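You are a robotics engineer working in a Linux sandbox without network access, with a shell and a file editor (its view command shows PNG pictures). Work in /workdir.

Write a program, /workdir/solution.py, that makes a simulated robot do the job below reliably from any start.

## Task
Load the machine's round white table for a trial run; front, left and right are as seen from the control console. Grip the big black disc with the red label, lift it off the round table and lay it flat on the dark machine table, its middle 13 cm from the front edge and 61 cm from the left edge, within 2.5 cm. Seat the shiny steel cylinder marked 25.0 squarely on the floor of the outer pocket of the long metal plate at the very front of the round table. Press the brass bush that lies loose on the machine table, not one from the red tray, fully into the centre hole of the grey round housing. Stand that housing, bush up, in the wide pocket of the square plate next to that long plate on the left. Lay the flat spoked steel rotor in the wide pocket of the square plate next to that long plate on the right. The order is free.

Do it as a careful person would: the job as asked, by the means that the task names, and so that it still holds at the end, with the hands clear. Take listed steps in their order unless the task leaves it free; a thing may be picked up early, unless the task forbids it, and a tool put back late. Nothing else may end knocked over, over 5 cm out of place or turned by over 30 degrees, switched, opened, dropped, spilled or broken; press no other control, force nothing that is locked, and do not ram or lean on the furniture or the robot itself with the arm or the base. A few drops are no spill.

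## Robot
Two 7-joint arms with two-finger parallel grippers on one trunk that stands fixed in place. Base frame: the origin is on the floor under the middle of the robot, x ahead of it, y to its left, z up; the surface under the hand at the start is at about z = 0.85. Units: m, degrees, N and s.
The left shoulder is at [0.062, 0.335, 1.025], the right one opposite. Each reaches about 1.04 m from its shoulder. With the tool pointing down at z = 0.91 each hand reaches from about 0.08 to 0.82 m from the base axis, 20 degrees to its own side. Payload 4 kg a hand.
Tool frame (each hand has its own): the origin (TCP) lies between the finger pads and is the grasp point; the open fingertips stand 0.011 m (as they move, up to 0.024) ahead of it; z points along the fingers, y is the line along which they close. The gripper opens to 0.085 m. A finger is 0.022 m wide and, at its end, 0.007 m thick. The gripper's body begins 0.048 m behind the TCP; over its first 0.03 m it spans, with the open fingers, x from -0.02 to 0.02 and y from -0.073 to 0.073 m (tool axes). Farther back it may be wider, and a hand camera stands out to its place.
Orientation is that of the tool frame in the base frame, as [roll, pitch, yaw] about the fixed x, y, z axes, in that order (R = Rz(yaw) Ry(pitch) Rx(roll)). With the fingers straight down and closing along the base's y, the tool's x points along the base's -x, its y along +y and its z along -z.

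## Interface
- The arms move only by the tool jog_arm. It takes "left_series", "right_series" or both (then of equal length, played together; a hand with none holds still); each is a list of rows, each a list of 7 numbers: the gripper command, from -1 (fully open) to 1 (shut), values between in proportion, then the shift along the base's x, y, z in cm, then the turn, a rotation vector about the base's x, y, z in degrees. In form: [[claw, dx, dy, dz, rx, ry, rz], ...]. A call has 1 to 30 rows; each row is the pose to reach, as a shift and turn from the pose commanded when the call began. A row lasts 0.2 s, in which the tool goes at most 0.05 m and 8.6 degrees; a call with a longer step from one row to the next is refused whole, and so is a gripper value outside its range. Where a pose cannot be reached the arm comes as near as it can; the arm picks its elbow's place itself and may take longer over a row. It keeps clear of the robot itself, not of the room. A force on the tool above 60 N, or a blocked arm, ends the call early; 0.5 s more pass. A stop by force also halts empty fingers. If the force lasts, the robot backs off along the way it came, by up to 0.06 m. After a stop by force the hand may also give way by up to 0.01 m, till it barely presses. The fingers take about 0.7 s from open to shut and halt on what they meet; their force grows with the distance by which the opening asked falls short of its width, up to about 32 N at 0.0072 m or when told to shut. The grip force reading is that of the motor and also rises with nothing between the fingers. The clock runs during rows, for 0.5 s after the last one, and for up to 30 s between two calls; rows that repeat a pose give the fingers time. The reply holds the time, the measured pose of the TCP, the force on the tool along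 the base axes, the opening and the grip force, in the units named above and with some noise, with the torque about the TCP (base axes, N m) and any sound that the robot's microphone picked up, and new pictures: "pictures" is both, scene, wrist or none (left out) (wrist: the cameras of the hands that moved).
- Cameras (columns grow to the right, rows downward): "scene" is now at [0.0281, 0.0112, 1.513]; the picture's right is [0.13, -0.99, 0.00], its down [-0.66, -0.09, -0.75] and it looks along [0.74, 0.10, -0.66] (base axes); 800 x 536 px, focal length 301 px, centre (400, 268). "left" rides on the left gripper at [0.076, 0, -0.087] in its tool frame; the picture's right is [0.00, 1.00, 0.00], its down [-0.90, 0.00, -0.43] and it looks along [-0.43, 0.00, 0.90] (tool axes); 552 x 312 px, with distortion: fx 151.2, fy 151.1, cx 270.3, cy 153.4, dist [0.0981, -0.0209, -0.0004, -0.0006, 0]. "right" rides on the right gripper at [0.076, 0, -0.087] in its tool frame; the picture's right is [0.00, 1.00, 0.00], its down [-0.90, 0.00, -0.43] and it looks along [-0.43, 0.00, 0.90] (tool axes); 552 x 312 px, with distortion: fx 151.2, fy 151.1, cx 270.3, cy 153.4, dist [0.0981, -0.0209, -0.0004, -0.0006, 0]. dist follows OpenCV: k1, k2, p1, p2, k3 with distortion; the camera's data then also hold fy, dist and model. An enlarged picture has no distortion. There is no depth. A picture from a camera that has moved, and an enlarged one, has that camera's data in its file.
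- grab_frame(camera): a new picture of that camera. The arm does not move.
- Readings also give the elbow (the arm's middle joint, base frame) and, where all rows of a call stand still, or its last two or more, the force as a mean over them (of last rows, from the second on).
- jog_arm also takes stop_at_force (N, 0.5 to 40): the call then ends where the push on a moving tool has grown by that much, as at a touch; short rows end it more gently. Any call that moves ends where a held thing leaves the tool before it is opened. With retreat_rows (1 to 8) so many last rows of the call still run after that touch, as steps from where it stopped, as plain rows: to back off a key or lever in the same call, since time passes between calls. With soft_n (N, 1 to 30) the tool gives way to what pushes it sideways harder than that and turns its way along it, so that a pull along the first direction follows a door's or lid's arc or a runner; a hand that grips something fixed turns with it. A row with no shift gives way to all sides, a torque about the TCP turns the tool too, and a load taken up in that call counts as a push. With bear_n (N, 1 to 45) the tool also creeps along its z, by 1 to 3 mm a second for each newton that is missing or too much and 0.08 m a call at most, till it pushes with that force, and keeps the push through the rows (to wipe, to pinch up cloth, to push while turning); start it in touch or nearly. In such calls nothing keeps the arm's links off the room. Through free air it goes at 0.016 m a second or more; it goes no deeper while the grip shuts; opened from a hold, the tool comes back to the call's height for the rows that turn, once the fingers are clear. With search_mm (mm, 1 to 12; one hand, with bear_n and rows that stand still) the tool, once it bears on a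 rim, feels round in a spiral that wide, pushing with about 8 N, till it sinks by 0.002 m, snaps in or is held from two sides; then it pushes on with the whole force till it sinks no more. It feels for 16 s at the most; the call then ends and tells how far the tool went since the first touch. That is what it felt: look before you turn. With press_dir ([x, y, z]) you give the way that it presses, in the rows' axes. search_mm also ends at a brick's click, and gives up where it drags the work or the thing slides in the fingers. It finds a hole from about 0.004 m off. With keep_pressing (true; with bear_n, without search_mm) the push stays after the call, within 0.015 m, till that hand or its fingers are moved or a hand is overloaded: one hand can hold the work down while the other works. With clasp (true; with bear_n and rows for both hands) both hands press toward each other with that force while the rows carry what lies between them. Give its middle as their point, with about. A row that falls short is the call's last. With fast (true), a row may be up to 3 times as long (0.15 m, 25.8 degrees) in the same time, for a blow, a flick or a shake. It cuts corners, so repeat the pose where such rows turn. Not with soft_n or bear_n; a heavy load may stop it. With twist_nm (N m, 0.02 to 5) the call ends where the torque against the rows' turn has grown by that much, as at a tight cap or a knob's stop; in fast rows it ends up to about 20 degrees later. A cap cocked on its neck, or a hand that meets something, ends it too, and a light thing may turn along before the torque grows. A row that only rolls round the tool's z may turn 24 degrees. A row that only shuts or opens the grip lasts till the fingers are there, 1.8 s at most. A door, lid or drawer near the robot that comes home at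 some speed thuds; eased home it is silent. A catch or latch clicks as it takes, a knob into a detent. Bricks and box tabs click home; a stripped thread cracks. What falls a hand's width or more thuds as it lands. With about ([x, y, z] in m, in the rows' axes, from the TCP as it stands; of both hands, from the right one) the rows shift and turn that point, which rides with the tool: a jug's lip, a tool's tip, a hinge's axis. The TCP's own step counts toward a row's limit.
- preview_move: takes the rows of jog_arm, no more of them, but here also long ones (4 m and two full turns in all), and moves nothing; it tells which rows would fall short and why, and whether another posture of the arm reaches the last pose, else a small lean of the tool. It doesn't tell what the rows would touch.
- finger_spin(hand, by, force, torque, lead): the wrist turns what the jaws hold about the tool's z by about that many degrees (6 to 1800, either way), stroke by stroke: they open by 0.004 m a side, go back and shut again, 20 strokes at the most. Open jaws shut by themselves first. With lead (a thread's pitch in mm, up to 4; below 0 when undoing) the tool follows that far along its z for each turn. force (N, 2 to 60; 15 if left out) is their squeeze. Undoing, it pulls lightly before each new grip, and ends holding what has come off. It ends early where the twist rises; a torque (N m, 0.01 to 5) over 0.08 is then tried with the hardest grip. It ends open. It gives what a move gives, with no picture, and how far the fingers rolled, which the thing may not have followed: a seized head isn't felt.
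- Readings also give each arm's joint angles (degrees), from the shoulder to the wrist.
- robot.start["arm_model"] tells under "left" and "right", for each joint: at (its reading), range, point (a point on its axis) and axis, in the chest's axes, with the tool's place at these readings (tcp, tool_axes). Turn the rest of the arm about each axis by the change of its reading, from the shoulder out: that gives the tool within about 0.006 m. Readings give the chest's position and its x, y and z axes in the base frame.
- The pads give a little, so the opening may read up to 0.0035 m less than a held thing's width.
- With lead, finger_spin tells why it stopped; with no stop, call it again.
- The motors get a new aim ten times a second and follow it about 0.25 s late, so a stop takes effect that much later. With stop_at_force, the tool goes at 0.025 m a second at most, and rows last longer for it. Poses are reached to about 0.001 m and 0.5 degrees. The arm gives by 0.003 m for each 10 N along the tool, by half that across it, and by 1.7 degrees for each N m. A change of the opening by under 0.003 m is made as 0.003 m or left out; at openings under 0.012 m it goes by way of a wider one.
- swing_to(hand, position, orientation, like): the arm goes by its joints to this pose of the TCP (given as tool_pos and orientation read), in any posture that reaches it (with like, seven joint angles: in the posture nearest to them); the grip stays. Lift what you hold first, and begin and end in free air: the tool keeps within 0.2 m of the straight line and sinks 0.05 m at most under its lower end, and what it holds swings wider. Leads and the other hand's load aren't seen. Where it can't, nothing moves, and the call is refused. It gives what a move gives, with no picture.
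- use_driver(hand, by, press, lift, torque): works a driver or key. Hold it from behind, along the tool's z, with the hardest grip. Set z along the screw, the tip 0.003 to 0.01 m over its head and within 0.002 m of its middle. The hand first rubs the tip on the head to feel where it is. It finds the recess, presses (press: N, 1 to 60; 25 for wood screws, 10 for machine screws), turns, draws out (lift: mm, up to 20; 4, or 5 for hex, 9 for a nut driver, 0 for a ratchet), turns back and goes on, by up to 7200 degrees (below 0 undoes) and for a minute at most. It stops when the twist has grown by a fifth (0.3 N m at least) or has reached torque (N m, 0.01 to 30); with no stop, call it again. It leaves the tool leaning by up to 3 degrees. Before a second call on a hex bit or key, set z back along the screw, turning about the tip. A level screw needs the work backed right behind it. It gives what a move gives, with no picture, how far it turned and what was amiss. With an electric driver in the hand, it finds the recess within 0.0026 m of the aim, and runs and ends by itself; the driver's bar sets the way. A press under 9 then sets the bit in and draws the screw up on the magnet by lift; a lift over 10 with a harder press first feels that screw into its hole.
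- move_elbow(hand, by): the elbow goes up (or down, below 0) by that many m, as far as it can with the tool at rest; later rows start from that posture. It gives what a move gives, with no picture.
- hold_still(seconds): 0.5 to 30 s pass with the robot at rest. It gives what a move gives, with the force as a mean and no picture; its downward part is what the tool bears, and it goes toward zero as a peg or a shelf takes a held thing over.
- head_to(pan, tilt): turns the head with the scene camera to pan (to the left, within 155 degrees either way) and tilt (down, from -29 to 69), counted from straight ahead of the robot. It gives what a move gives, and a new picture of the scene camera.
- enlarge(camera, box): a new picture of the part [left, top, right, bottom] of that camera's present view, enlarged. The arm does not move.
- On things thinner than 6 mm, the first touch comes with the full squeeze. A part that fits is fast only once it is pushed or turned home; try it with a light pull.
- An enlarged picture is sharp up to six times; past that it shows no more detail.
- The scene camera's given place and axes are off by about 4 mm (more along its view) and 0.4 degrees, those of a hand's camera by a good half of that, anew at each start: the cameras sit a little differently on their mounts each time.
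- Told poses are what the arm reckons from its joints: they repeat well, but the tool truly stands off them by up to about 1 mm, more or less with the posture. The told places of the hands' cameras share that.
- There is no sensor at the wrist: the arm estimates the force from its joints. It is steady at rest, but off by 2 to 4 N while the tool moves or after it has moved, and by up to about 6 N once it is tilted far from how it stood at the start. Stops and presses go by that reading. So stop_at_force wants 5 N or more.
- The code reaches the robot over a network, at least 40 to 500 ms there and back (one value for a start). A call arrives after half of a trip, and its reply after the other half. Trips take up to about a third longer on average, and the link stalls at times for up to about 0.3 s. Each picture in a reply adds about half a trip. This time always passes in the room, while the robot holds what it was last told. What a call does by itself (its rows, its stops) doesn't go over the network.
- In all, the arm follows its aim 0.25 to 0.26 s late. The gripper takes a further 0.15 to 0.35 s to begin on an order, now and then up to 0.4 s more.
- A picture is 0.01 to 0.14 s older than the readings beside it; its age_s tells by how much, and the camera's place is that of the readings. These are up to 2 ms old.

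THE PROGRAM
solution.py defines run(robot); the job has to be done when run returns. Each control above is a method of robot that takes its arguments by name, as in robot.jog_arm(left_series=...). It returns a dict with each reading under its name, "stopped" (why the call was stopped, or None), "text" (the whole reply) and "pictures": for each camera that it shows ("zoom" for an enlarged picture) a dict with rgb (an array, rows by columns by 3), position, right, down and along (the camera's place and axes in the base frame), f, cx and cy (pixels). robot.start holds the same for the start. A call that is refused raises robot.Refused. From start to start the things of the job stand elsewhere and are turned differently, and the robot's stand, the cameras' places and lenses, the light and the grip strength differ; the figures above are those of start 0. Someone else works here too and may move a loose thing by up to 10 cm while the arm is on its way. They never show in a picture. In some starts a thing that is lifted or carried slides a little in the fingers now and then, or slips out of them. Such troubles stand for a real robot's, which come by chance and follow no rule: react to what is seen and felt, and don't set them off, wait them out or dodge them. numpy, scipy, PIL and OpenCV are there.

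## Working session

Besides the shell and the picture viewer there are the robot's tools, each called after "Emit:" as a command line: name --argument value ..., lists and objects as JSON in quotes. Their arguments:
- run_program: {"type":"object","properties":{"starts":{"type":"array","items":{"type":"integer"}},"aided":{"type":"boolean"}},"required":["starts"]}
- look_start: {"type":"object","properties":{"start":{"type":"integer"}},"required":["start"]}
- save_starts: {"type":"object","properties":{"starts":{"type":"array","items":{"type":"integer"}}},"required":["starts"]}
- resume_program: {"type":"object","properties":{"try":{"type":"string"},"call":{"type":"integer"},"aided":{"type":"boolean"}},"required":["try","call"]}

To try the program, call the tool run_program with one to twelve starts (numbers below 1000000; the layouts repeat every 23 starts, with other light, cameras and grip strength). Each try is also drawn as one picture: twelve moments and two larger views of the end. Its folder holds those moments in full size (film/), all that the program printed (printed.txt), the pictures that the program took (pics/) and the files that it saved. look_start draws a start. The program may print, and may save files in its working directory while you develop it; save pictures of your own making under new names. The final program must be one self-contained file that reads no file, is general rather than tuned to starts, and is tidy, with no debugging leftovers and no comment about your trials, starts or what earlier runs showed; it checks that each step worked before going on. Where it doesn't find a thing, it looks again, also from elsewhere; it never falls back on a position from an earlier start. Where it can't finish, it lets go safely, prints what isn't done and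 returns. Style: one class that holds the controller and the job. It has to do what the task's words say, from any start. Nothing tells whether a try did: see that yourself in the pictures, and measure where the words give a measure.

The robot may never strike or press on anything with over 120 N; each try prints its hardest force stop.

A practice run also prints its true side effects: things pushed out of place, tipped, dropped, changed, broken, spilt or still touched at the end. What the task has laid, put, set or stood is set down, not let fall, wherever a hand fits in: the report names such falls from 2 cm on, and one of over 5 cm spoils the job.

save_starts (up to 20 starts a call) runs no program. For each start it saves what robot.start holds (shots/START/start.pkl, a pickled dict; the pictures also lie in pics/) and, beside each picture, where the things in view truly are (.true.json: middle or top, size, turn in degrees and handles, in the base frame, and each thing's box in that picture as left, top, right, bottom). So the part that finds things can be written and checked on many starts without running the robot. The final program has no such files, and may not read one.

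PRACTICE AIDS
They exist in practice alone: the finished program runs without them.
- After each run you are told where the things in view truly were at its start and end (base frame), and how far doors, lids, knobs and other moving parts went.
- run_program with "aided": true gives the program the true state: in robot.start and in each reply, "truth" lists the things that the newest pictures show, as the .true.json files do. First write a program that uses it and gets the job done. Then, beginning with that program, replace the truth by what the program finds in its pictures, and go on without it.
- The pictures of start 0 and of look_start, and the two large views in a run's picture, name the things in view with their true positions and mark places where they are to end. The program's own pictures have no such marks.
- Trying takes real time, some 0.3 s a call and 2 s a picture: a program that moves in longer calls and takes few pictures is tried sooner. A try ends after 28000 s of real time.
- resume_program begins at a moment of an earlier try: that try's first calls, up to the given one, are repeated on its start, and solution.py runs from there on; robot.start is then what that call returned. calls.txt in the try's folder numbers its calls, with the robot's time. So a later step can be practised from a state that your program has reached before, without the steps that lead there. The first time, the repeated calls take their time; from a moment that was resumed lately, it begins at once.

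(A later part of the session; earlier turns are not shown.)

```bash
cd /workdir && ls dev && cat dev/build.sh && cat dev/p1_vision.py
```

```text
base.py
build.sh
e0.npy
ex2.py
ex3.py
ex4.py
ex5.py
m2.py
m3.py
meas.py
mont.py
p1_vision.py
p2_job.py
p3_debug.py
show.py
t1.py
t2.py
t3.py
truth.py
cd /workdir; if [ "$1" = final ]; then cat dev/p1_vision.py dev/p2_job.py > solution.py; else cat dev/p1_vision.py dev/p2_job.py dev/p3_debug.py $1 > solution.py; fi; python3 -m py_compile solution.py
"""Loads the machine's round table: disc off, then cylinder, rotor and bushed housing in.

Every part and pocket is round, so each is modelled as a few level circles and found by
their edges: roughly with the scene camera, then closely with a hand camera whose mounting
error is measured first. Lengths are in metres unless marked MM, angles in degrees.
"""
import cv2
import numpy as np
from scipy import ndimage
from scipy.optimize import least_squares
from scipy.spatial.transform import Rotation

MM = 0.001
UP = np.array([0.0, 0.0, 1.0])

# Circles seen from above: radius and height over the foot in mm, contrast (1: lighter
# outside, -1: darker outside, 0: either) and weight.
BUSH_RINGS = [(3.8, 13, 0, 1), (10.05, 13, 0, 1)]
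HOUSING_RINGS = [(20.1, 22.5, 1, 0.7), (23.4, 22, 0, 1)]
RINGS = {
    "disc": [(90, 46, 0, 2), (5.6, 56, 1, 0.5), (10.45, 56, -1, 0.5)],
    "knob": [(5.6, 56, 1, 1), (10.45, 56, -1, 1)],
    "cylinder": [(23.4, 25, 0, 1)],
    "rotor": [(5.4, 12, 0, 0.4), (10.25, 12, 1, 1), (21.5, 9, 0, 1), (26.3, 9, 0, 1)],
    "bush": BUSH_RINGS,
    "housing": [(6.1, 22.5, 1, 1.5), (11.9, 22.5, 0, 0.5)] + HOUSING_RINGS,
    "bushed housing": [(r, z + 16, s, w) for r, z, s, w in BUSH_RINGS] + HOUSING_RINGS,
    "outer pocket": [(9.2, 0, 1, 2), (24.5, 8.3, 0, 1)],
    "wide pocket": [(34.5, 8.3, 0, 2), (34.3, 0, 0, 1), (18.6, 0, 0, 0.5), (11.6, 0, 0, 0.5)],
    "round table": [(350, 0, -1, 1)],
}


def heading_vector(heading):
    return np.array([np.cos(np.radians(heading)), np.sin(np.radians(heading)), 0.0])


def bearing(vector):
    return float(np.degrees(np.arctan2(vector[1], vector[0])))


def apart(a, b):
    """Level distance between two points."""
    return float(np.hypot(a[0] - b[0], a[1] - b[1]))


def at_height(point, z):
    return np.array([point[0], point[1], z])


def project(view, points):
    """Pixel indices (column, row) of points given in the base frame."""
    local = (np.asarray(points) - view["position"]) @ view["axes"]
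    depth = np.maximum(local[..., 2], 1e-3)
    x, y = local[..., 0] / depth, local[..., 1] / depth
    if view.get("dist") is not None:
        r2 = np.minimum(x * x + y * y, 4.0)
        stretch = 1 + view["dist"][0] * r2 + view["dist"][1] * r2 * r2
        x, y = x * stretch, y * stretch
    return np.stack([view["cx"] + view["f"] * x, view["cy"] + view["f"] * y], -1) - 0.5


def on_plane(view, pixels, point, normal=UP):
    """Where the rays through pixels of an enlarged picture meet a plane."""
    flat = (pixels + 0.5 - [view["cx"], view["cy"]]) / view["f"]
    rays = np.column_stack([flat, np.ones(len(flat))]) @ view["axes"].T
    return view["position"] + rays * ((point - view["position"]) @ normal / (rays @ normal))[:, None]


def remounted(view, error):
    """The view with its camera shifted by error[:3] and turned by error[3:], in its own axes."""
    return dict(view, position=view["position"] + view["axes"] @ error[:3],
                axes=view["axes"] @ Rotation.from_rotvec(error[3:]).as_matrix())


def colours(view, points):
    """RGB at a two-dimensional array of points; NaN outside the picture."""
    pixels = project(view, points).astype(np.float32)
    return cv2.remap(view["rgb"].astype(np.float32), pixels, None, cv2.INTER_LINEAR,
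                     borderMode=cv2.BORDER_CONSTANT, borderValue=[np.nan] * 3)


def spokes(count, axis=UP):
    """Unit vectors all round an axis."""
    first = np.cross([0.0, 1.0, 0.0], axis)
    first /= np.linalg.norm(first)
    turn = np.linspace(0, 2 * np.pi, count, endpoint=False)[:, None]
    return np.cos(turn) * first + np.sin(turn) * np.cross(axis, first)


def level_grid(centre, steps, pitch):
    along = np.arange(-steps[0], steps[0] + 1)[:, None, None] * [pitch, 0, 0]
    across = np.arange(-steps[1], steps[1] + 1)[None, :, None] * [0, pitch, 0]
    return centre + along + across


def edge_field(image, signed):
    """Edge directions as complex numbers of size below 1; unsigned ones have a doubled angle."""
    image = cv2.GaussianBlur(np.sqrt(image + 8), (0, 0), 1.0)
    slope = np.nan_to_num(np.gradient(image, axis=0) + 1j * np.gradient(image, axis=1))
    power = (abs(slope) ** 2).mean(2)
    floor = 3 * np.median(power[power > 0]) + 1e-4 if power.any() else 1.0
    if signed:
        return slope.mean(2) / np.sqrt(power + floor)
    return (slope ** 2).mean(2) / (power + floor)


def ring_scores(view, rings, centre, span, pitch):
    """How well the rings fit (1 at best) with their foot at each point of a level grid."""
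    steps = np.ceil(np.broadcast_to(span, 2) / pitch).astype(int)
    blur = 0.4 * pitch * view["f"] / np.linalg.norm(centre - view["position"])
    view = dict(view, rgb=cv2.GaussianBlur(view["rgb"].astype(np.float32), (0, 0), blur))
    total = 0
    for radius, height, sign, weight in rings:
        pad = int(radius * MM / pitch) + 3
        field = edge_field(colours(view, level_grid(centre + height * MM * UP, steps + pad, pitch)), sign)
        offset = np.arange(-pad, pad + 1)[:, None] + 1j * np.arange(-pad, pad + 1)
        band = np.maximum(0, 1 - abs(abs(offset) - radius * MM / pitch))
        kernel = band / band.sum() * np.exp(1j * np.angle(offset) * (1 if sign else 2))
        fit = sum(cv2.filter2D(np.float32(part(field)), -1, np.float32(part(kernel)))
                  for part in (np.real, np.imag))[pad:-pad, pad:-pad] * (sign or 1)
        total = total + weight * fit
    return level_grid(centre, steps, pitch), total / sum(ring[3] for ring in rings)


def brassiness(rgb):
    """1 for the colour of brass, 0 for greys."""
    red, green, blue = np.moveaxis(np.nan_to_num(rgb), -1, 0)
    return np.clip(((np.minimum(red, 1.25 * green) - blue) / (red + 20) - 0.25) / 0.15, 0, 1)


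def lettering(rgb, pitch):
    """1 where a level picture shows dark print on a light label, 0 on holes and plain faces."""
    light = np.nan_to_num(rgb).mean(2) + 1
    paper = ndimage.maximum_filter(cv2.GaussianBlur(light, (0, 0), 0.5 * MM / pitch), int(6 * MM / pitch))
    ink = ndimage.minimum_filter(light, int(16 * MM / pitch))
    face = ndimage.uniform_filter(light, int(32 * MM / pitch))
    return np.clip((paper / face - 0.55) / 0.25, 0, 1) * np.clip((0.85 - ink / paper) / 0.15, 0, 1)


def search(view, kind, centre, span, pitch, rises=(0,)):
    """The best place for the foot of a thing within span of centre, and its score."""
    found = []
    for rise in rises:
        grid, score = ring_scores(view, RINGS[kind], centre + rise * UP, span, pitch)
        top = colours(view, grid + RINGS[kind][0][1] * MM * UP)
        if kind in ("bush", "bushed housing"):
            score *= np.minimum(1, 2.5 * cv2.GaussianBlur(brassiness(top), (0, 0), 5 * MM / pitch))
        elif kind == "cylinder":
            score *= lettering(top, pitch)
        best = np.unravel_index(np.argmax(score), score.shape)
        found.append((grid[best], float(score[best])))
    return max(found, key=lambda item: item[1])


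def ring_edges(view, ring, foot, axis, span):
    """Pixels of the strongest edge within span of a ring, all round it."""
    radius, height, sign, _ = ring
    pitch = 0.05 * MM
    offsets = np.arange(-span - MM, span + MM, pitch)
    out = spokes(120, axis)
    centre = foot + height * MM * axis
    profile = colours(view, centre + out[:, None] * (radius * MM + offsets)[:, None])
    slope = np.nan_to_num(ndimage.gaussian_filter1d(profile, 4, axis=1, order=1))
    slope = sign * slope.mean(2) if sign else np.sqrt((slope ** 2).mean(2))
    peaks = (slope > np.roll(slope, 1, 1)) & (slope >= np.roll(slope, -1, 1)) & (abs(offsets) < span)
    strength = slope * peaks
    clear = strength.max(1) > max(0.3, 0.2 * np.percentile(strength.max(1), 75))
    return project(view, centre + out * (radius * MM + offsets[strength.argmax(1)])[:, None])[clear]


def ring_misfit(view, ring, pixels, foot, axis=UP):
    """How far, in mm, each edge pixel lies outside the ring."""
    centre = foot + ring[1] * MM * axis
    return np.linalg.norm(on_plane(view, pixels, centre, axis) - centre, axis=1) / MM - ring[0]


def fit_foot(view, kind, foot):
    """Refines the level place of a thing whose foot is at a known height."""
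    rings = [ring for ring in RINGS[kind] if ring[3] >= 1]
    for span in (1.0 * MM, 0.6 * MM):
        edges = [ring_edges(view, ring, foot, UP, span) for ring in rings]
        if sum(map(len, edges)) < 30:
            break

        def misfit(shift):
            return np.concatenate([ring[3] * ring_misfit(view, ring, pixels, foot + at_height(shift, 0) * MM)
                                   for ring, pixels in zip(rings, edges)])

        foot = foot + at_height(least_squares(misfit, [0, 0], loss="cauchy", f_scale=0.5).x, 0) * MM
    return foot


def fit_mount(views, edges, ring, foot):
    """The camera's mounting error that makes all views of one ring agree, and the worst misfit."""
    spread = np.array([3 * MM, 3 * MM, 4 * MM, 0.005, 0.005, 0.005])

    def misfits(x):
        return [ring_misfit(remounted(view, x[:6] * spread), ring, pixels, foot + x[6:9] * MM) - x[9]
                for view, pixels in zip(views, edges)]

    def cost(x):
        return np.concatenate([part * 14 / np.sqrt(len(part)) for part in misfits(x)] + [x[:6], x[8:9]])

    x = least_squares(cost, np.zeros(10)).x
    return x[:6] * spread, foot + x[6:9] * MM, max(np.median(abs(part)) for part in misfits(x))


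def stud_bearing(view, foot):
    """The direction of the line through the two studs on top of the housing."""
    pitch = 0.4 * MM
    _, score = ring_scores(view, [(2.3, 30, 0, 1)], foot, 24 * MM, pitch)
    score = ndimage.maximum_filter(score, 3)
    out = spokes(180)
    round_rim = ndimage.map_coordinates(score, (len(score) // 2 + out[:, :2] * 20.4 * MM / pitch).T, order=1)
    return bearing(out[np.argmax(round_rim + np.roll(round_rim, 90))])


def find_edge(view, middle, facing, length, span, pitch):
    """How far from middle, along facing, a straight edge runs across; and how clear it is."""
    across = np.arange(-span, span, pitch)
    along = np.linspace(-length / 2, length / 2, int(length / pitch))
    strip = colours(view, middle + across[:, None, None] * heading_vector(facing)
                    + along[None, :, None] * heading_vector(facing + 90))
    score = edge_field(cv2.GaussianBlur(strip, (9, 1), 0), False).real.mean(1)
    return across[np.argmax(score)], float(score.max())
```

```bash
cd /workdir && cat dev/p2_job.py
```

```text
# The machine, measured from the middle of its round table: x to the back, y to the left.
TABLE_Z = 0.85
ROUND_TABLE_Z = 0.925
PLATE_Z = 0.938
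PIN_TOP_Z = 0.966
CONSOLE_TOP_Z = 0.918
BUTTON_TOP_Z = 0.945
FRONT_X, LEFT_Y = -0.732, 0.87
CONSOLE_X = -0.467
LANE_Y = (-0.12, 0.08)  # the stretch of the console without buttons
DISC_FROM_FRONT, DISC_FROM_LEFT = 0.13, 0.61

# Where each part goes: the pocket's model, its distance and bearing from the middle, the
# height of its floor, and the hand's headings at which the fingers pass between the pins.
POCKETS = {
    "cylinder": dict(model="outer pocket", radius=0.268, bearing=180, floor=0.930, headings=(52, -22)),
    "bushed housing": dict(model="wide pocket", radius=0.277, bearing=150, floor=0.929, headings=(-30, 60)),
    "rotor": dict(model="wide pocket", radius=0.277, bearing=-150, floor=0.929, headings=(30, -60)),
}

# In mm: outer radius, height, width between the fingers and the fingertips' height over the foot.
PARTS = {
    "disc": dict(radius=90, height=56, width=22, tips=46.7),
    "cylinder": dict(radius=24, height=25, width=48, tips=11),
    "rotor": dict(radius=27, height=12, width=54, tips=1.5),
    "bush": dict(radius=10.5, height=13, width=21, tips=5),
    "housing": dict(radius=24, height=30, width=48, tips=11),
    "bushed housing": dict(radius=24, height=30, width=48, tips=11),
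}

HANDS = ("left", "right")
SIDE = {"left": 1, "right": -1}
SHOULDER = {hand: np.array([0.06, 0.33 * SIDE[hand], 1.025]) for hand in HANDS}
PARKING = {hand: np.array([0.32, 0.60 * SIDE[hand], 1.12]) for hand in HANDS}
WRIST_TO_TCP = 0.31
STRETCH = (0.265, 0.712)  # from shoulder to wrist, well within the elbow's range
CAMERA_MOUNT = np.array([0.076, 0.0, -0.087])
CAMERA_AXES = np.array([[0.0, 1.0, 0.0], [-0.903, 0.0, -0.43], [-0.43, 0.0, 0.903]]).T
OPEN = 0.085
SEEN = 0.5  # the least ring score that counts as a find
ATTEMPTS = 5


def attitude(heading, lean):
    """Tool axes: fingers down and leaning toward the heading, camera on that side."""
    return Rotation.from_euler("ZY", [heading, -lean], degrees=True).as_matrix() @ np.diag([1.0, -1.0, -1.0])


def stretch(hand, position, heading, lean):
    wrist = position - WRIST_TO_TCP * attitude(heading, lean)[:, 2]
    return np.linalg.norm(wrist - SHOULDER[hand])


def raised_to_reach(hand, position, heading, lean):
    """Close to its shoulder the arm cannot fold enough to reach low down."""
    while stretch(hand, position, heading, lean) < STRETCH[0]:
        position = position + 2 * MM * UP
    return position


def fingertip(width, lean):
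    """How far ahead of the TCP a round part is best held, and how far below it the fingers end."""
    length = 0.024 - 0.057 * (0.996 - np.sqrt(1 - (width / 0.114 - 0.093) ** 2))
    sin, cos = np.sin(np.radians(lean)), np.cos(np.radians(lean))
    return length * sin - np.clip(lean / 3, -5, 5) * MM, length * cos + 8.5 * MM * abs(sin)


def grasp_point(kind, foot, heading, lean):
    ahead, below = fingertip(PARTS[kind]["width"] * MM, lean)
    return foot - ahead * heading_vector(heading) + (PARTS[kind]["tips"] * MM + below) * UP


class Loader:
    """Drives the two arms through the job. A step that goes wrong raises RuntimeError."""

    def __init__(self, robot):
        self.robot = robot
        self.readings = robot.start
        self.aim = {hand: self.measured(hand) for hand in HANDS}
        self.claw = {hand: -1.0 for hand in HANDS}
        self.mount_error = {}
        self.scene = None
        self.middle = None
        self.facing = 0.0
        self.disc_goal = None
        self.pockets = {}
        self.places = {}
        self.held = None
        self.carrier = None
        self.done = set()

    # ---- Moving ----

    def tcp(self, hand):
        return np.array(self.readings[hand + "_tool_pos"])

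    def measured(self, hand):
        """The pose as x, y, z, heading and lean."""
        axes = Rotation.from_euler("xyz", self.readings[hand + "_orientation"], degrees=True).as_matrix()
        return np.array([*self.tcp(hand), bearing([-axes[1, 1], axes[0, 1]]), bearing([-axes[2, 2], axes[2, 0]])])

    def jog(self, hand, poses, **options):
        """Plays the poses as rows and returns why the arm stopped, or None."""
        for first in range(0, len(poses), 30):
            start, rows = self.aim[hand], []
            for pose in poses[first:first + 30]:
                turn = Rotation.from_matrix(attitude(*pose[3:]) @ attitude(*start[3:]).T)
                row = [self.claw[hand], *(100 * (pose - start)[:3]), *turn.as_rotvec(degrees=True)]
                rows.append([float(value) for value in row])
            self.readings = self.robot.jog_arm(**{hand + "_series": rows}, **options)
            stopped = self.readings["stopped"]
            if not stopped and np.linalg.norm(self.tcp(hand) - pose[:3]) > 5 * MM:
                stopped = "it fell short"
            self.aim[hand] = self.measured(hand) if stopped or "bear_n" in options else pose
            if hand == self.carrier and not self.grips(hand, self.held):
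                kind, self.held, self.carrier = self.held, None, None
                self.places[kind] = self.ground_under(self.tcp(hand))
                raise RuntimeError(f"the {kind} slipped out of the fingers")
            if stopped:
                return stopped
        return None

    def line(self, start, end, step):
        count = max(np.linalg.norm((end - start)[:3]) / step, np.linalg.norm((end - start)[3:]) / 5.8, 1)
        return list(np.linspace(start, end, int(np.ceil(count)) + 1)[1:])

    def move(self, hand, position, turn=None, step=0.02):
        """A straight move through free air; turn is the heading and lean to end with."""
        end = np.array([*position, *(self.aim[hand][3:] if turn is None else turn)])
        stopped = self.jog(hand, self.line(self.aim[hand], end, step) + [end])
        if stopped:
            raise RuntimeError(f"the {hand} arm did not get there: {stopped}")

    def rise(self, hand, by, step=0.01):
        self.move(hand, self.aim[hand][:3] + by * UP, step=step)

    def lower(self, hand, z, step=0.002, force=8):
        """Goes straight down to z, or to a touch, which it reports."""
        end = self.aim[hand].copy()
        end[2] = z
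        return self.jog(hand, self.line(self.aim[hand], end, step), stop_at_force=force) is not None

    def settle(self, hand, position):
        """Brings the measured TCP over a place more closely than one move does."""
        self.move(hand, position, step=0.005)
        for _ in range(4):
            if apart(self.tcp(hand), position) < 0.25 * MM:
                break
            self.move(hand, self.aim[hand][:3] + 0.6 * at_height(position - self.tcp(hand), 0))

    def set_fingers(self, hand, width):
        claw = 1 - 2 * min(width, OPEN) / OPEN
        if claw != self.claw[hand]:
            self.claw[hand] = claw
            self.jog(hand, [self.aim[hand]] * 3)

    def grips(self, hand, kind):
        return -4 < self.readings[hand + "_width"] / MM - PARTS[kind]["width"] < 2

    def travel(self, hand, position, heading, lean):
        """Goes to a pose over everything on the way; loads cross the console clear of its buttons."""
        stops = [self.aim[hand], np.array([*position, heading, lean])]
        loaded = hand == self.carrier
        here, there = (self.to_machine(stop) for stop in stops)
        if loaded and (here[0] < CONSOLE_X + 0.03) != (there[0] < CONSOLE_X + 0.03):
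            near, far = sorted((here, there), key=lambda point: point[0])
            gate = self.from_machine(CONSOLE_X - 0.02, np.clip((near[1] + far[1]) / 2, *LANE_Y), 0)
            stops.insert(1, np.array([*gate, *(stops[0][3:] + stops[1][3:]) / 2]))
        stops = [stop * [1, 1, 0, 1, 1] for stop in stops]
        step = 0.02 if loaded else 0.045
        route = [stops[0]] + [pose for a, b in zip(stops, stops[1:]) for pose in self.line(a, b, 0.9 * step)]
        radius = PARTS[self.held]["radius"] * MM + 0.025 if loaded else 0.08
        hang = 0.026 + (PARTS[self.held]["tips"] * MM + 0.010 if loaded else 0.02)
        for pose in route:
            pose[2] = self.skyline(pose, radius) + hang
            pose[:3] = raised_to_reach(hand, pose[:3], *pose[3:])
        if not loaded:
            route[0][2] = max(route[0][2], self.aim[hand][2])
            route[-1][2] = max(route[-1][2], position[2])
        slope = 0.8 if loaded else 0.3
        heights = [max(other[2] - slope * apart(pose, other) for other in route) for pose in route]
        poses = [self.aim[hand]]
        for pose, z in zip(route + [route[-1]], heights + [position[2]]):
            poses += self.line(poses[-1], np.array([*at_height(pose, z), *pose[3:]]), step)
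        stopped = self.jog(hand, poses[1:] + poses[-1:])
        if stopped:
            raise RuntimeError(f"the {hand} arm did not get there: {stopped}")

    def unwind(self, hand):
        """Swings to the parking place in a posture with all joints far from their limits."""
        orientation = Rotation.from_matrix(attitude(0, 10)).as_euler("xyz", degrees=True)
        self.readings = self.robot.swing_to(hand=hand, position=PARKING[hand].tolist(),
                                            orientation=orientation.tolist(), like=[-40, 5, 10, 90, -10, 80, 50])
        self.aim[hand] = self.measured(hand)

    def park(self, hand):
        if np.linalg.norm(self.tcp(hand) - PARKING[hand]) > 0.02:
            self.travel(hand, PARKING[hand], 0, 10)

    def take_over(self, hand):
        """Gives one hand the room and a calibrated camera."""
        self.park("left" if hand == "right" else "right")
        if hand not in self.mount_error:
            self.calibrate(hand)

    # ---- The machine ----

    def from_machine(self, x, y, z):
        return at_height(self.middle + x * heading_vector(self.facing) + y * heading_vector(self.facing + 90), z)

    def to_machine(self, point):
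        offset = at_height(point, 0) - at_height(self.middle, 0)
        return np.array([offset @ heading_vector(self.facing), offset @ heading_vector(self.facing + 90)])

    def ground_under(self, point):
        return at_height(point, PLATE_Z if apart(point, self.middle) < 0.35 else TABLE_Z)

    def skyline(self, point, radius):
        """The height of the highest thing within radius of a place."""
        x, y = self.to_machine(point)
        tops = [TABLE_Z + 0.02]
        if x + radius > CONSOLE_X:
            tops.append(CONSOLE_TOP_Z if y - radius > -0.44 else BUTTON_TOP_Z)
        if np.hypot(x, y) - radius < 0.35:
            tops.append(PIN_TOP_Z)
        return max(tops + [foot[2] + PARTS[kind]["height"] * MM for kind, foot in self.places.items()
                           if apart(point, foot) < radius + PARTS[kind]["radius"] * MM])

    def room_at(self, point, kind):
        """The level distance from a place to the console and to all parts but one."""
        gaps = [apart(point, foot) - PARTS[other]["radius"] * MM
                for other, foot in self.places.items() if other != kind]
        if point[2] < TABLE_Z + 0.03:
            gaps.append(CONSOLE_X + 0.01 - self.to_machine(point)[0])
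        return min(gaps + [1.0])

    def free_spot(self, kind, near):
        """The nearest place on the machine table with room for a part and the fingers."""
        radius = PARTS[kind]["radius"] * MM
        spots = [self.from_machine(x, y, TABLE_Z) for x in FRONT_X + np.array([0.13, 0.16, 0.19])
                 for y in np.arange(-0.45, 0.45, 0.02)]
        if kind != "disc" and self.disc_goal is not None:
            spots = [spot for spot in spots if apart(spot, self.disc_goal) > 0.16]
        return min(spots, key=lambda spot: apart(spot, near) + 50 * max(0, radius + 0.04 - self.room_at(spot, kind)))

    # ---- Looking ----

    def view_of(self, picture, camera=None):
        left, _, right = np.linalg.svd(np.column_stack([picture[key] for key in ("right", "down", "along")]))
        view = dict(picture, position=np.array(picture["position"]), axes=left @ right)
        return remounted(view, self.mount_error.get(camera, np.zeros(6)))

    def turn_head(self, pan, tilt):
        self.scene = self.view_of(self.robot.head_to(pan=pan, tilt=tilt)["pictures"]["scene"])

    def zoom(self, camera, point, radius):
        """An enlarged picture of everything within radius of a point."""
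        view = self.scene
        if camera in HANDS:
            axes = attitude(*self.measured(camera)[3:])
            view = dict(self.robot.start["pictures"][camera], axes=axes @ CAMERA_AXES,
                        position=self.tcp(camera) + axes @ CAMERA_MOUNT)
        size = np.array(view["rgb"].shape[1::-1])
        share = 2 * radius * view["f"] / np.linalg.norm(point - view["position"]) / size[1]
        half = np.clip(share, 1 / 6, 0.9) * size / 2
        centre = np.clip(project(view, point), half, size - half)
        box = [int(round(value)) for value in (*(centre - half), *(centre + half))]
        return self.view_of(self.robot.enlarge(camera=camera, box=box)["pictures"]["zoom"], camera)

    def hover(self, hand, point, distance=0.16, heading=None, lean=18, slant=0):
        """Puts the hand's camera over a point; with slant, it looks back at it by that angle."""
        if heading is None:
            heading = np.clip(bearing(point - SHOULDER[hand]), -50, 50)
        camera = point + distance * (UP + np.tan(np.radians(slant)) * heading_vector(heading))
        while True:
            position = raised_to_reach(hand, camera - attitude(heading, lean) @ CAMERA_MOUNT, heading, lean)
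            if stretch(hand, position, heading, lean) < STRETCH[1] or lean > 45:
                return self.travel(hand, position, heading, lean)
            lean += 2

    def find_machine(self):
        """Finds the round table, and which way the machine faces from its long edges."""
        for pan, tilt in ((-8, 48), (20, 42), (-35, 42)):
            self.turn_head(pan, tilt)
            middle, score = search(self.scene, "round table", at_height(0.95 * heading_vector(pan), ROUND_TABLE_Z),
                                   0.4, 5 * MM, np.arange(-16, 17, 8) * MM)
            if score > 0.4:
                break
        else:
            raise RuntimeError("the round table is not to be seen")
        self.middle = middle
        self.facing = max(np.arange(-25, 25, 0.25), key=lambda facing: sum(
            find_edge(self.scene, at_height(middle + x * heading_vector(facing), TABLE_Z),
                      facing, 1.0, 0.04, 3 * MM)[1] for x in (FRONT_X, CONSOLE_X)))
        for kind, pocket in POCKETS.items():
            self.pockets[kind] = at_height(
                middle + pocket["radius"] * heading_vector(self.facing + pocket["bearing"]), pocket["floor"])

    def survey(self, kinds):
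        """With the hands out of the way, finds parts roughly with the scene camera."""
        for hand in HANDS:
            self.park(hand)
        best = {kind: 0.55 for kind in kinds}
        for x, y, z in [(-0.6, 0.15, TABLE_Z), (-0.6, -0.15, TABLE_Z), (-0.6, -0.45, TABLE_Z), (-0.2, 0, PLATE_Z)]:
            centre = self.from_machine(x, y, z)
            view = self.zoom("scene", centre, 0.18)
            for kind in kinds:
                if z > TABLE_Z and kind != "disc":
                    continue
                foot, score = search(view, kind, centre, (0.145, 0.22), (2 if kind == "disc" else 1) * MM)
                if score > best[kind]:
                    best[kind], self.places[kind] = score, foot

    def inspect(self, hand, kind, guess, heading=None):
        """Looks straight down on a place and returns where the part's foot is, or None."""
        top = RINGS[kind][0][1] * MM * UP
        model = "knob" if kind == "disc" else kind
        self.set_fingers(hand, OPEN)
        for _ in range(3):
            self.hover(hand, guess + top, heading=heading)
            view = self.zoom(hand, guess + top, 0.05)
            foot, score = search(view, model, guess, 0.03, 0.5 * MM, (-4 * MM, 0, 4 * MM))
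            if score < SEEN:
                return None
            foot = fit_foot(view, model, at_height(foot, guess[2]))
            if apart(foot, guess) < 0.012:
                self.last_view = view
                return foot
            guess = foot
        return None

    def locate(self, hand, kind):
        """Finds a part closely: where it was last seen, or else wherever it has got to."""
        for again in (False, True):
            if again or kind not in self.places:
                self.survey(set(self.places) | {kind})
            foot = self.inspect(hand, kind, self.places[kind]) if kind in self.places else None
            if foot is not None:
                self.places[kind] = foot
                return foot
        raise RuntimeError(f"the {kind} is not to be found")

    def calibrate(self, hand):
        """Measures how a hand's camera sits on its mount, from several views of the housing's hole."""
        hole = RINGS["housing"][0]
        foot = self.locate(hand, "housing")
        top, ahead = foot + hole[1] * MM * UP, self.aim[hand][3] / 2
        views, edges = [], []
        for turn, lean, slant, distance in [(0, 18, 0, 0.28), (70, 18, 0, 0.145), (70, -5, 32, 0.135),
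                                            (0, 30, -15, 0.16), (-80, 18, 0, 0.145), (-80, -5, 32, 0.135)]:
            self.hover(hand, top, distance, ahead - SIDE[hand] * turn, lean, slant)
            view = self.zoom(hand, top, 0.03)
            seen, score = search(view, "housing", foot, 0.015, 0.5 * MM, (-4 * MM, 0, 4 * MM))
            if score < SEEN:
                raise RuntimeError("the housing has been moved")
            views.append(view)
            edges.append(ring_edges(view, hole, fit_foot(view, "housing", seen), UP, 0.8 * MM))
        error, foot, misfit = fit_mount(views, edges, hole, foot)
        if misfit > 0.4:
            raise RuntimeError("the views of the housing do not agree")
        self.mount_error[hand] = error
        self.places["housing"] = at_height(foot, TABLE_Z)

    def sight(self, hand, model, guess, span):
        """Finds a thing near a place from where the hand is now."""
        radius = max(ring[0] for ring in RINGS[model]) * MM
        view = self.zoom(hand, guess + RINGS[model][0][1] * MM * UP, radius + span)
        foot, score = search(view, model, guess, span, 0.4 * MM)
        if score < 0.3:
            raise RuntimeError(f"the {model} is not where it should be")
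        return fit_foot(view, model, foot)

    def load_offset(self):
        """From the TCP to the foot of the held part, as the hand's camera sees it now."""
        hand, kind = self.carrier, self.held
        guess = self.tcp(hand) - grasp_point(kind, np.zeros(3), *self.aim[hand][3:])
        guess[2] = self.tcp(hand)[2] - self.hang
        return self.sight(hand, "knob" if kind == "disc" else kind, guess, 0.01) - self.tcp(hand)

    # ---- Handling ----

    def plan_grasp(self, kind, foot, goal, goal_headings, leans):
        """Chooses hand, lean and the headings for picking and placing: in reach, with room for the fingers."""
        plans = []
        half = PARTS[kind]["width"] * MM / 2
        for hand in HANDS:
            for lean in leans:
                def reaches(place, heading, hand=hand, lean=lean):
                    low = grasp_point(kind, place, heading, lean)
                    return (stretch(hand, low, heading, lean) > STRETCH[0]
                            and stretch(hand, low + 0.05 * UP, heading, lean) < STRETCH[1])

                ends = [heading for heading in goal_headings if reaches(goal, heading)]
                for heading in range(-100, 101, 10):
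                    if not ends or not reaches(foot, heading):
                        continue
                    end = min(ends, key=lambda option: abs(option - heading))
                    room = min(self.room_at(foot + along * heading_vector(heading)
                                            + side * across * heading_vector(heading + 90), kind)
                               for along in (-0.02, 0, 0.012) for side in (-1, 1) for across in (half, half + 0.02))
                    cost = (lean + 0.05 * abs(end - heading) + 0.05 * abs(heading) + 3000 * max(0, 0.008 - room)
                            + 6 * (hand == "left"))
                    plans.append((cost, hand, lean, heading, end))
        if not plans:
            raise RuntimeError(f"the {kind} is out of reach")
        return min(plans)[1:]

    def pick(self, kind, goal, goal_headings, leans=range(12, 37, 4)):
        """Grips a part and lifts it. Returns the hand, and its heading and lean for the goal."""
        if kind not in self.places:
            self.survey([kind])
        hand, looker = self.plan_grasp(kind, self.places.get(kind, goal), goal, goal_headings, leans)[0], None
        for _ in HANDS:
            if hand != looker:
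                looker = hand
                self.take_over(hand)
                foot = self.locate(hand, kind)
                hand, lean, heading, end = self.plan_grasp(kind, foot, goal, goal_headings, leans)
        self.take_over(hand)
        part = PARTS[kind]
        grasp = grasp_point(kind, foot, heading, lean)
        self.set_fingers(hand, (part["width"] + 14) * MM)
        self.travel(hand, grasp + (part["height"] - part["tips"] + 8) * MM * UP, heading, lean)
        if apart(self.sight(hand, "knob" if kind == "disc" else kind, foot, 0.01), foot) > 4 * MM:
            raise RuntimeError(f"the {kind} has been moved")
        if kind == "disc":
            self.lower(hand, grasp[2] - 4 * MM)
            self.rise(hand, 0.7 * MM)
        else:
            self.lower(hand, grasp[2], step=0.003)
        if self.tcp(hand)[2] > grasp[2] + 4 * MM:
            raise RuntimeError(f"the fingers met something above the {kind}")
        self.set_fingers(hand, 0)
        if not self.grips(hand, kind):
            raise RuntimeError(f"the fingers missed the {kind}")
        self.held, self.carrier, self.hang = kind, hand, self.tcp(hand)[2] - foot[2]
        del self.places[kind]
        self.rise(hand, 0.012, step=0.004)
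        return hand, end, lean

    def release(self):
        """Opens the fingers a little and takes them up off the part."""
        hand, kind = self.carrier, self.held
        self.held = self.carrier = None
        self.places[kind] = self.ground_under(self.tcp(hand))
        self.set_fingers(hand, (PARTS[kind]["width"] + 9) * MM)
        self.rise(hand, 0.035)

    def set_down(self, goal, heading, lean):
        """Carries the held part to a place on the machine table and stands it there."""
        hand, kind = self.carrier, self.held
        self.travel(hand, grasp_point(kind, goal, heading, lean) + 0.035 * UP, heading, lean)
        seat = goal - self.load_offset()
        self.move(hand, seat + 0.035 * UP)
        if not self.lower(hand, seat[2] + 0.012, step=0.004, force=10):
            self.lower(hand, seat[2] - 0.008, step=0.0015, force=10)
        if self.tcp(hand)[2] > seat[2] + 0.011:
            raise RuntimeError(f"something is in the way of the {kind}")
        self.release()

    def shift_aside(self, kind):
        """Stands a part on a clear, flat place of the machine table."""
        spot = self.free_spot(kind, self.places[kind])
        _, heading, lean = self.pick(kind, spot, range(-60, 61, 20))
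        self.set_down(spot, heading, lean)

    def recover(self):
        """After a mishap: sets down what is held and takes the open hands up."""
        if self.held:
            self.rise(self.carrier, 0.01)
            self.set_down(self.free_spot(self.held, self.tcp(self.carrier)), *self.aim[self.carrier][3:])
        for hand in HANDS:
            if self.tcp(hand)[2] < self.skyline(self.tcp(hand), 0.05) + 0.04:
                self.set_fingers(hand, self.readings[hand + "_width"] + 0.008)
                self.rise(hand, 0.035)

    # ---- The job ----

    def measure_disc_goal(self):
        """Measures the table's left and front edges with the left hand's camera."""
        self.take_over("left")
        shifts = []
        for x, y, facing in ((FRONT_X + 0.15, LEFT_Y, 90), (FRONT_X, LEFT_Y - DISC_FROM_LEFT, 0)):
            middle = self.from_machine(x, y, TABLE_Z)
            for distance, inset in ((0.3, 0.05), (0.25, 0.10), (0.35, 0.02)):
                inward = heading_vector(self.facing + (-90 if facing else 0))
                self.hover("left", middle + inset * inward, distance, heading=self.facing, lean=15)
                shift, score = find_edge(self.zoom("left", middle, 0.09), middle,
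                                         self.facing + facing, 0.14, 0.045, MM)
                if score > 0.4:
                    shifts.append(shift)
                    break
            else:
                raise RuntimeError("the edges of the machine table are not to be seen")
        return self.from_machine(FRONT_X + shifts[1] + DISC_FROM_FRONT, LEFT_Y + shifts[0] - DISC_FROM_LEFT, TABLE_Z)

    def move_disc(self):
        if self.disc_goal is None:
            self.disc_goal = self.measure_disc_goal()
        for kind, foot in list(self.places.items()):
            if kind != "disc" and apart(foot, self.disc_goal) < (100 + PARTS[kind]["radius"]) * MM:
                self.shift_aside(kind)
        hand, heading, lean = self.pick("disc", self.disc_goal, range(-60, 61, 10))
        self.set_down(self.disc_goal, heading, lean)
        if apart(self.locate(hand, "disc"), self.disc_goal) > 0.012:
            raise RuntimeError("the disc lies off its place")

    def load_pocket(self, kind):
        pocket = POCKETS[kind]
        if kind in self.places and self.to_machine(self.places[kind])[0] + PARTS[kind]["radius"] * MM > CONSOLE_X:
            self.shift_aside(kind)
        hand, heading, lean = self.pick(kind, self.pockets[kind], np.add(pocket["headings"], self.facing))
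        short = at_height(self.pockets[kind] - 0.055 * heading_vector(heading), PIN_TOP_Z + 0.01)
        self.travel(hand, grasp_point(kind, short, heading, lean), heading, lean)
        floor = self.pockets[kind] = self.sight(hand, pocket["model"], self.pockets[kind], 0.025)
        seat = floor - self.load_offset()
        self.move(hand, at_height(seat, self.aim[hand][2]))
        self.lower(hand, seat[2] + 0.018, step=0.005)
        self.settle(hand, at_height(seat, self.aim[hand][2]))
        if kind == "rotor":
            self.lower(hand, PLATE_Z + MM + fingertip(PARTS[kind]["width"] * MM, lean)[1], step=0.0015)
        else:
            self.lower(hand, seat[2] - 0.005, step=0.001)
        if kind == "cylinder" and self.tcp(hand)[2] > seat[2] + 2 * MM:
            self.jog(hand, [self.aim[hand]] * 4, bear_n=12, search_mm=3, press_dir=[0, 0, -1])
        self.release()
        self.places[kind] = floor
        foot = self.inspect(hand, kind, floor)
        if foot is None or apart(foot, floor) > (1.5 if kind == "cylinder" else 7) * MM:
            raise RuntimeError(f"the {kind} is not seated in its pocket")

    def insert_bush(self):
        self.take_over("right")
        housing = self.locate("right", "housing")
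        studs = stud_bearing(self.last_view, housing)
        headings = [heading for heading in studs + np.arange(-360, 361, 15)
                    if abs(heading) <= 100 and abs((heading - studs + 90) % 180 - 90) < 20]
        hand, heading, lean = self.pick("bush", housing, headings, leans=(0, 8))
        self.travel(hand, grasp_point("bush", housing + 0.042 * UP, heading, lean), heading, lean)
        housing = self.places["housing"] = self.sight(hand, "housing", housing, 0.01)
        mouth = housing + 22.5 * MM * UP - self.load_offset()
        self.lower(hand, mouth[2] + 0.006, step=0.003)
        self.settle(hand, at_height(mouth, self.aim[hand][2]))
        self.lower(hand, mouth[2] - 0.009, step=0.001)
        if self.tcp(hand)[2] > mouth[2] - 3 * MM:
            self.jog(hand, [self.aim[hand]] * 4, bear_n=12, search_mm=3, press_dir=[0, 0, -1])
        self.release()
        del self.places["bush"]
        self.places["bushed housing"] = self.places.pop("housing")

    def press_bush(self):
        hand = "right"
        self.take_over(hand)
        foot = self.locate(hand, "bushed housing")
        self.set_fingers(hand, 0)
        home = foot + (29 * MM + fingertip(0, 0)[1]) * UP
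        self.travel(hand, home + 0.012 * UP, self.aim[hand][3], 0)
        self.lower(hand, home[2] - 0.004, step=0.001)
        self.jog(hand, [self.aim[hand]] * 15, bear_n=38)
        self.rise(hand, 0.035)

    def work(self):
        for hand in HANDS:
            self.unwind(hand)
        self.find_machine()
        self.survey(["disc", "cylinder", "rotor", "bush", "housing"])
        steps = [
            ("lay the disc on the machine table", self.move_disc),
            ("seat the cylinder", lambda: self.load_pocket("cylinder")),
            ("lay the rotor in its pocket", lambda: self.load_pocket("rotor")),
            ("put the bush into the housing", self.insert_bush),
            ("press the bush home", self.press_bush),
            ("stand the housing in its pocket", lambda: self.load_pocket("bushed housing")),
        ]
        for name, step in steps:
            for _ in range(2):
                try:
                    step()
                    self.done.add(name)
                    break
                except (RuntimeError, self.robot.Refused) as trouble:
                    print(f"Trying to {name}: {trouble}")
                    self.recover()
        for hand in HANDS:
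            self.park(hand)


def run(robot):
    Loader(robot).work()
```

```bash
cd /workdir && cat dev/p3_debug.py && cat dev/mont.py && cat dev/truth.py && ls runs
```

```text
# ---------------- development only ----------------
import functools, traceback, time as _time
_LOG = open('log.txt', 'w')
_DEPTH = [0]
def _fmt(v):
    if isinstance(v, dict): return 'view'
    if isinstance(v, np.ndarray) and v.size > 10: return 'arr'
    if isinstance(v, np.ndarray) and v.size == 3: return '[' + ' '.join(f'{x*1000:.1f}' for x in v) + ']'
    if isinstance(v, (tuple, list, np.ndarray)): return '(' + ','.join(_fmt(x) for x in v) + ')'
    if isinstance(v, float): return f'{v:.4g}'
    return str(v)
def _log(*a): print('  ' * _DEPTH[0] + ' '.join(map(str, a)), file=_LOG, flush=True)
def _wrap(f, skip=0, enter=False):
    @functools.wraps(f)
    def g(*a, **k):
        head = f.__name__ + ' ' + ' '.join(_fmt(x) for x in a[skip:skip + 3])
        if enter: _log('>', head); _DEPTH[0] += 1
        try: r = f(*a, **k)
        except Exception as e: _log('!!', f.__name__, repr(e)); raise
        finally:
            if enter: _DEPTH[0] -= 1
        if r is not None or not enter: _log('=', head, '->', _fmt(r))
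        return r
    return g
for _n in ['search', 'fit_foot', 'fit_pose', 'fit_mount', 'stud_bearing', 'search_tilted']:
    if _n in globals(): globals()[_n] = _wrap(globals()[_n], 2 if _n == 'fit_mount' else 1)
_QUIET = {'tcp','measured','jog','line','move','rise','lower','set_fingers','grips','travel','from_machine','to_machine','ground_under','skyline','room_at','view_of','zoom','hover','__init__','work','park','take_over','turn_head','on_machine_table','follow','route'}
for _n, _f in list(vars(Loader).items()):
    if callable(_f) and _n not in _QUIET: setattr(Loader, _n, _wrap(_f, 1, True))
class _Proxy:
    def __init__(s, r): s._r = r; s.start = r.start; s.Refused = r.Refused; s.n = 0; s.seen = {}; s.truth(r.start)
    def truth(s, r):
        for t in r.get('truth') or []:
            if t['name'] in ('disc', 'setting master', 'tall housing', 'rotor', 'brass bush') and (t['name'] != 'brass bush' or (t['centre'][1] < .4 and t['centre'][0] < 1)):
                v = (t['centre'], t['tilt'], t['foot_top_z'])
                if s.seen.get(t['name']) != v: s.seen[t['name']] = v; _log('   TRUE', t['name'], *v)
    def __getattr__(s, name):
        def call(**k):
            r = getattr(s._r, name)(**k); s.n += 1
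            h = k.get('hand') or next((h for h in HANDS if h + '_series' in k), None)
            if h and name != 'preview_move':
                opt = {a: b for a, b in k.items() if a in ('stop_at_force', 'bear_n', 'search_mm', 'soft_n')}
                _log(f'#{s.n}', name[:5], h[0], r['time_s'], _fmt(np.array(r[h + '_tool_pos'])), _fmt(r[h + '_orientation']), 'F', _fmt(r[h + '_wrist_force']), 'w', round(r[h + '_width'] * 1000, 1), 'J', _fmt([round(x) for x in r[h + '_joint angles']]), opt or '', ' | '.join(r['text'].split('head pan')[-1].split('\n')[1:])[:110])
            else: _log(f'#{s.n}', name, k.get('camera', ''))
            s.truth(r)
            return r
        return call
_run = run
def run(robot):
    t = _time.process_time()
    try: _run(_Proxy(robot))
    except Exception: _log(traceback.format_exc()); raise
    finally: _log('cpu', _time.process_time() - t)
import sys
from PIL import Image
def mont(files,cols=2,out='/workdir/pics/m.png',scale=1):
    ims=[Image.open(f).convert('RGB') if isinstance(f,str) else Image.fromarray(f) for f in files]
    if scale!=1: ims=[i.resize((int(i.width*scale),int(i.height*scale)),Image.LANCZOS) for i in ims]
    w=max(i.width for i in ims);h=max(i.height for i in ims)
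    W=Image.new('RGB',(w*min(cols,len(ims)),h*((len(ims)+cols-1)//cols)))
    for k,i in enumerate(ims): W.paste(i,(w*(k%cols),h*(k//cols)))
    W.save(out)
if __name__=='__main__': mont(sys.argv[3:],int(sys.argv[1]),scale=float(sys.argv[2]))
import json,pickle,numpy as np
def truth(i):
    T={}
    for c in ['scene','left','right']:
        for t in json.load(open(f'/workdir/shots/{i%23}/pics/000_{c}.true.json'))['things']: T[t['name']]=t
    return T
def pos(t): return np.array(t.get('centre',t.get('top')))
003_start0
004_start0
005_start0
006_start1
006_start19
006_start2
006_start4
006_start5
006_start7
007_start0
008_start0
```

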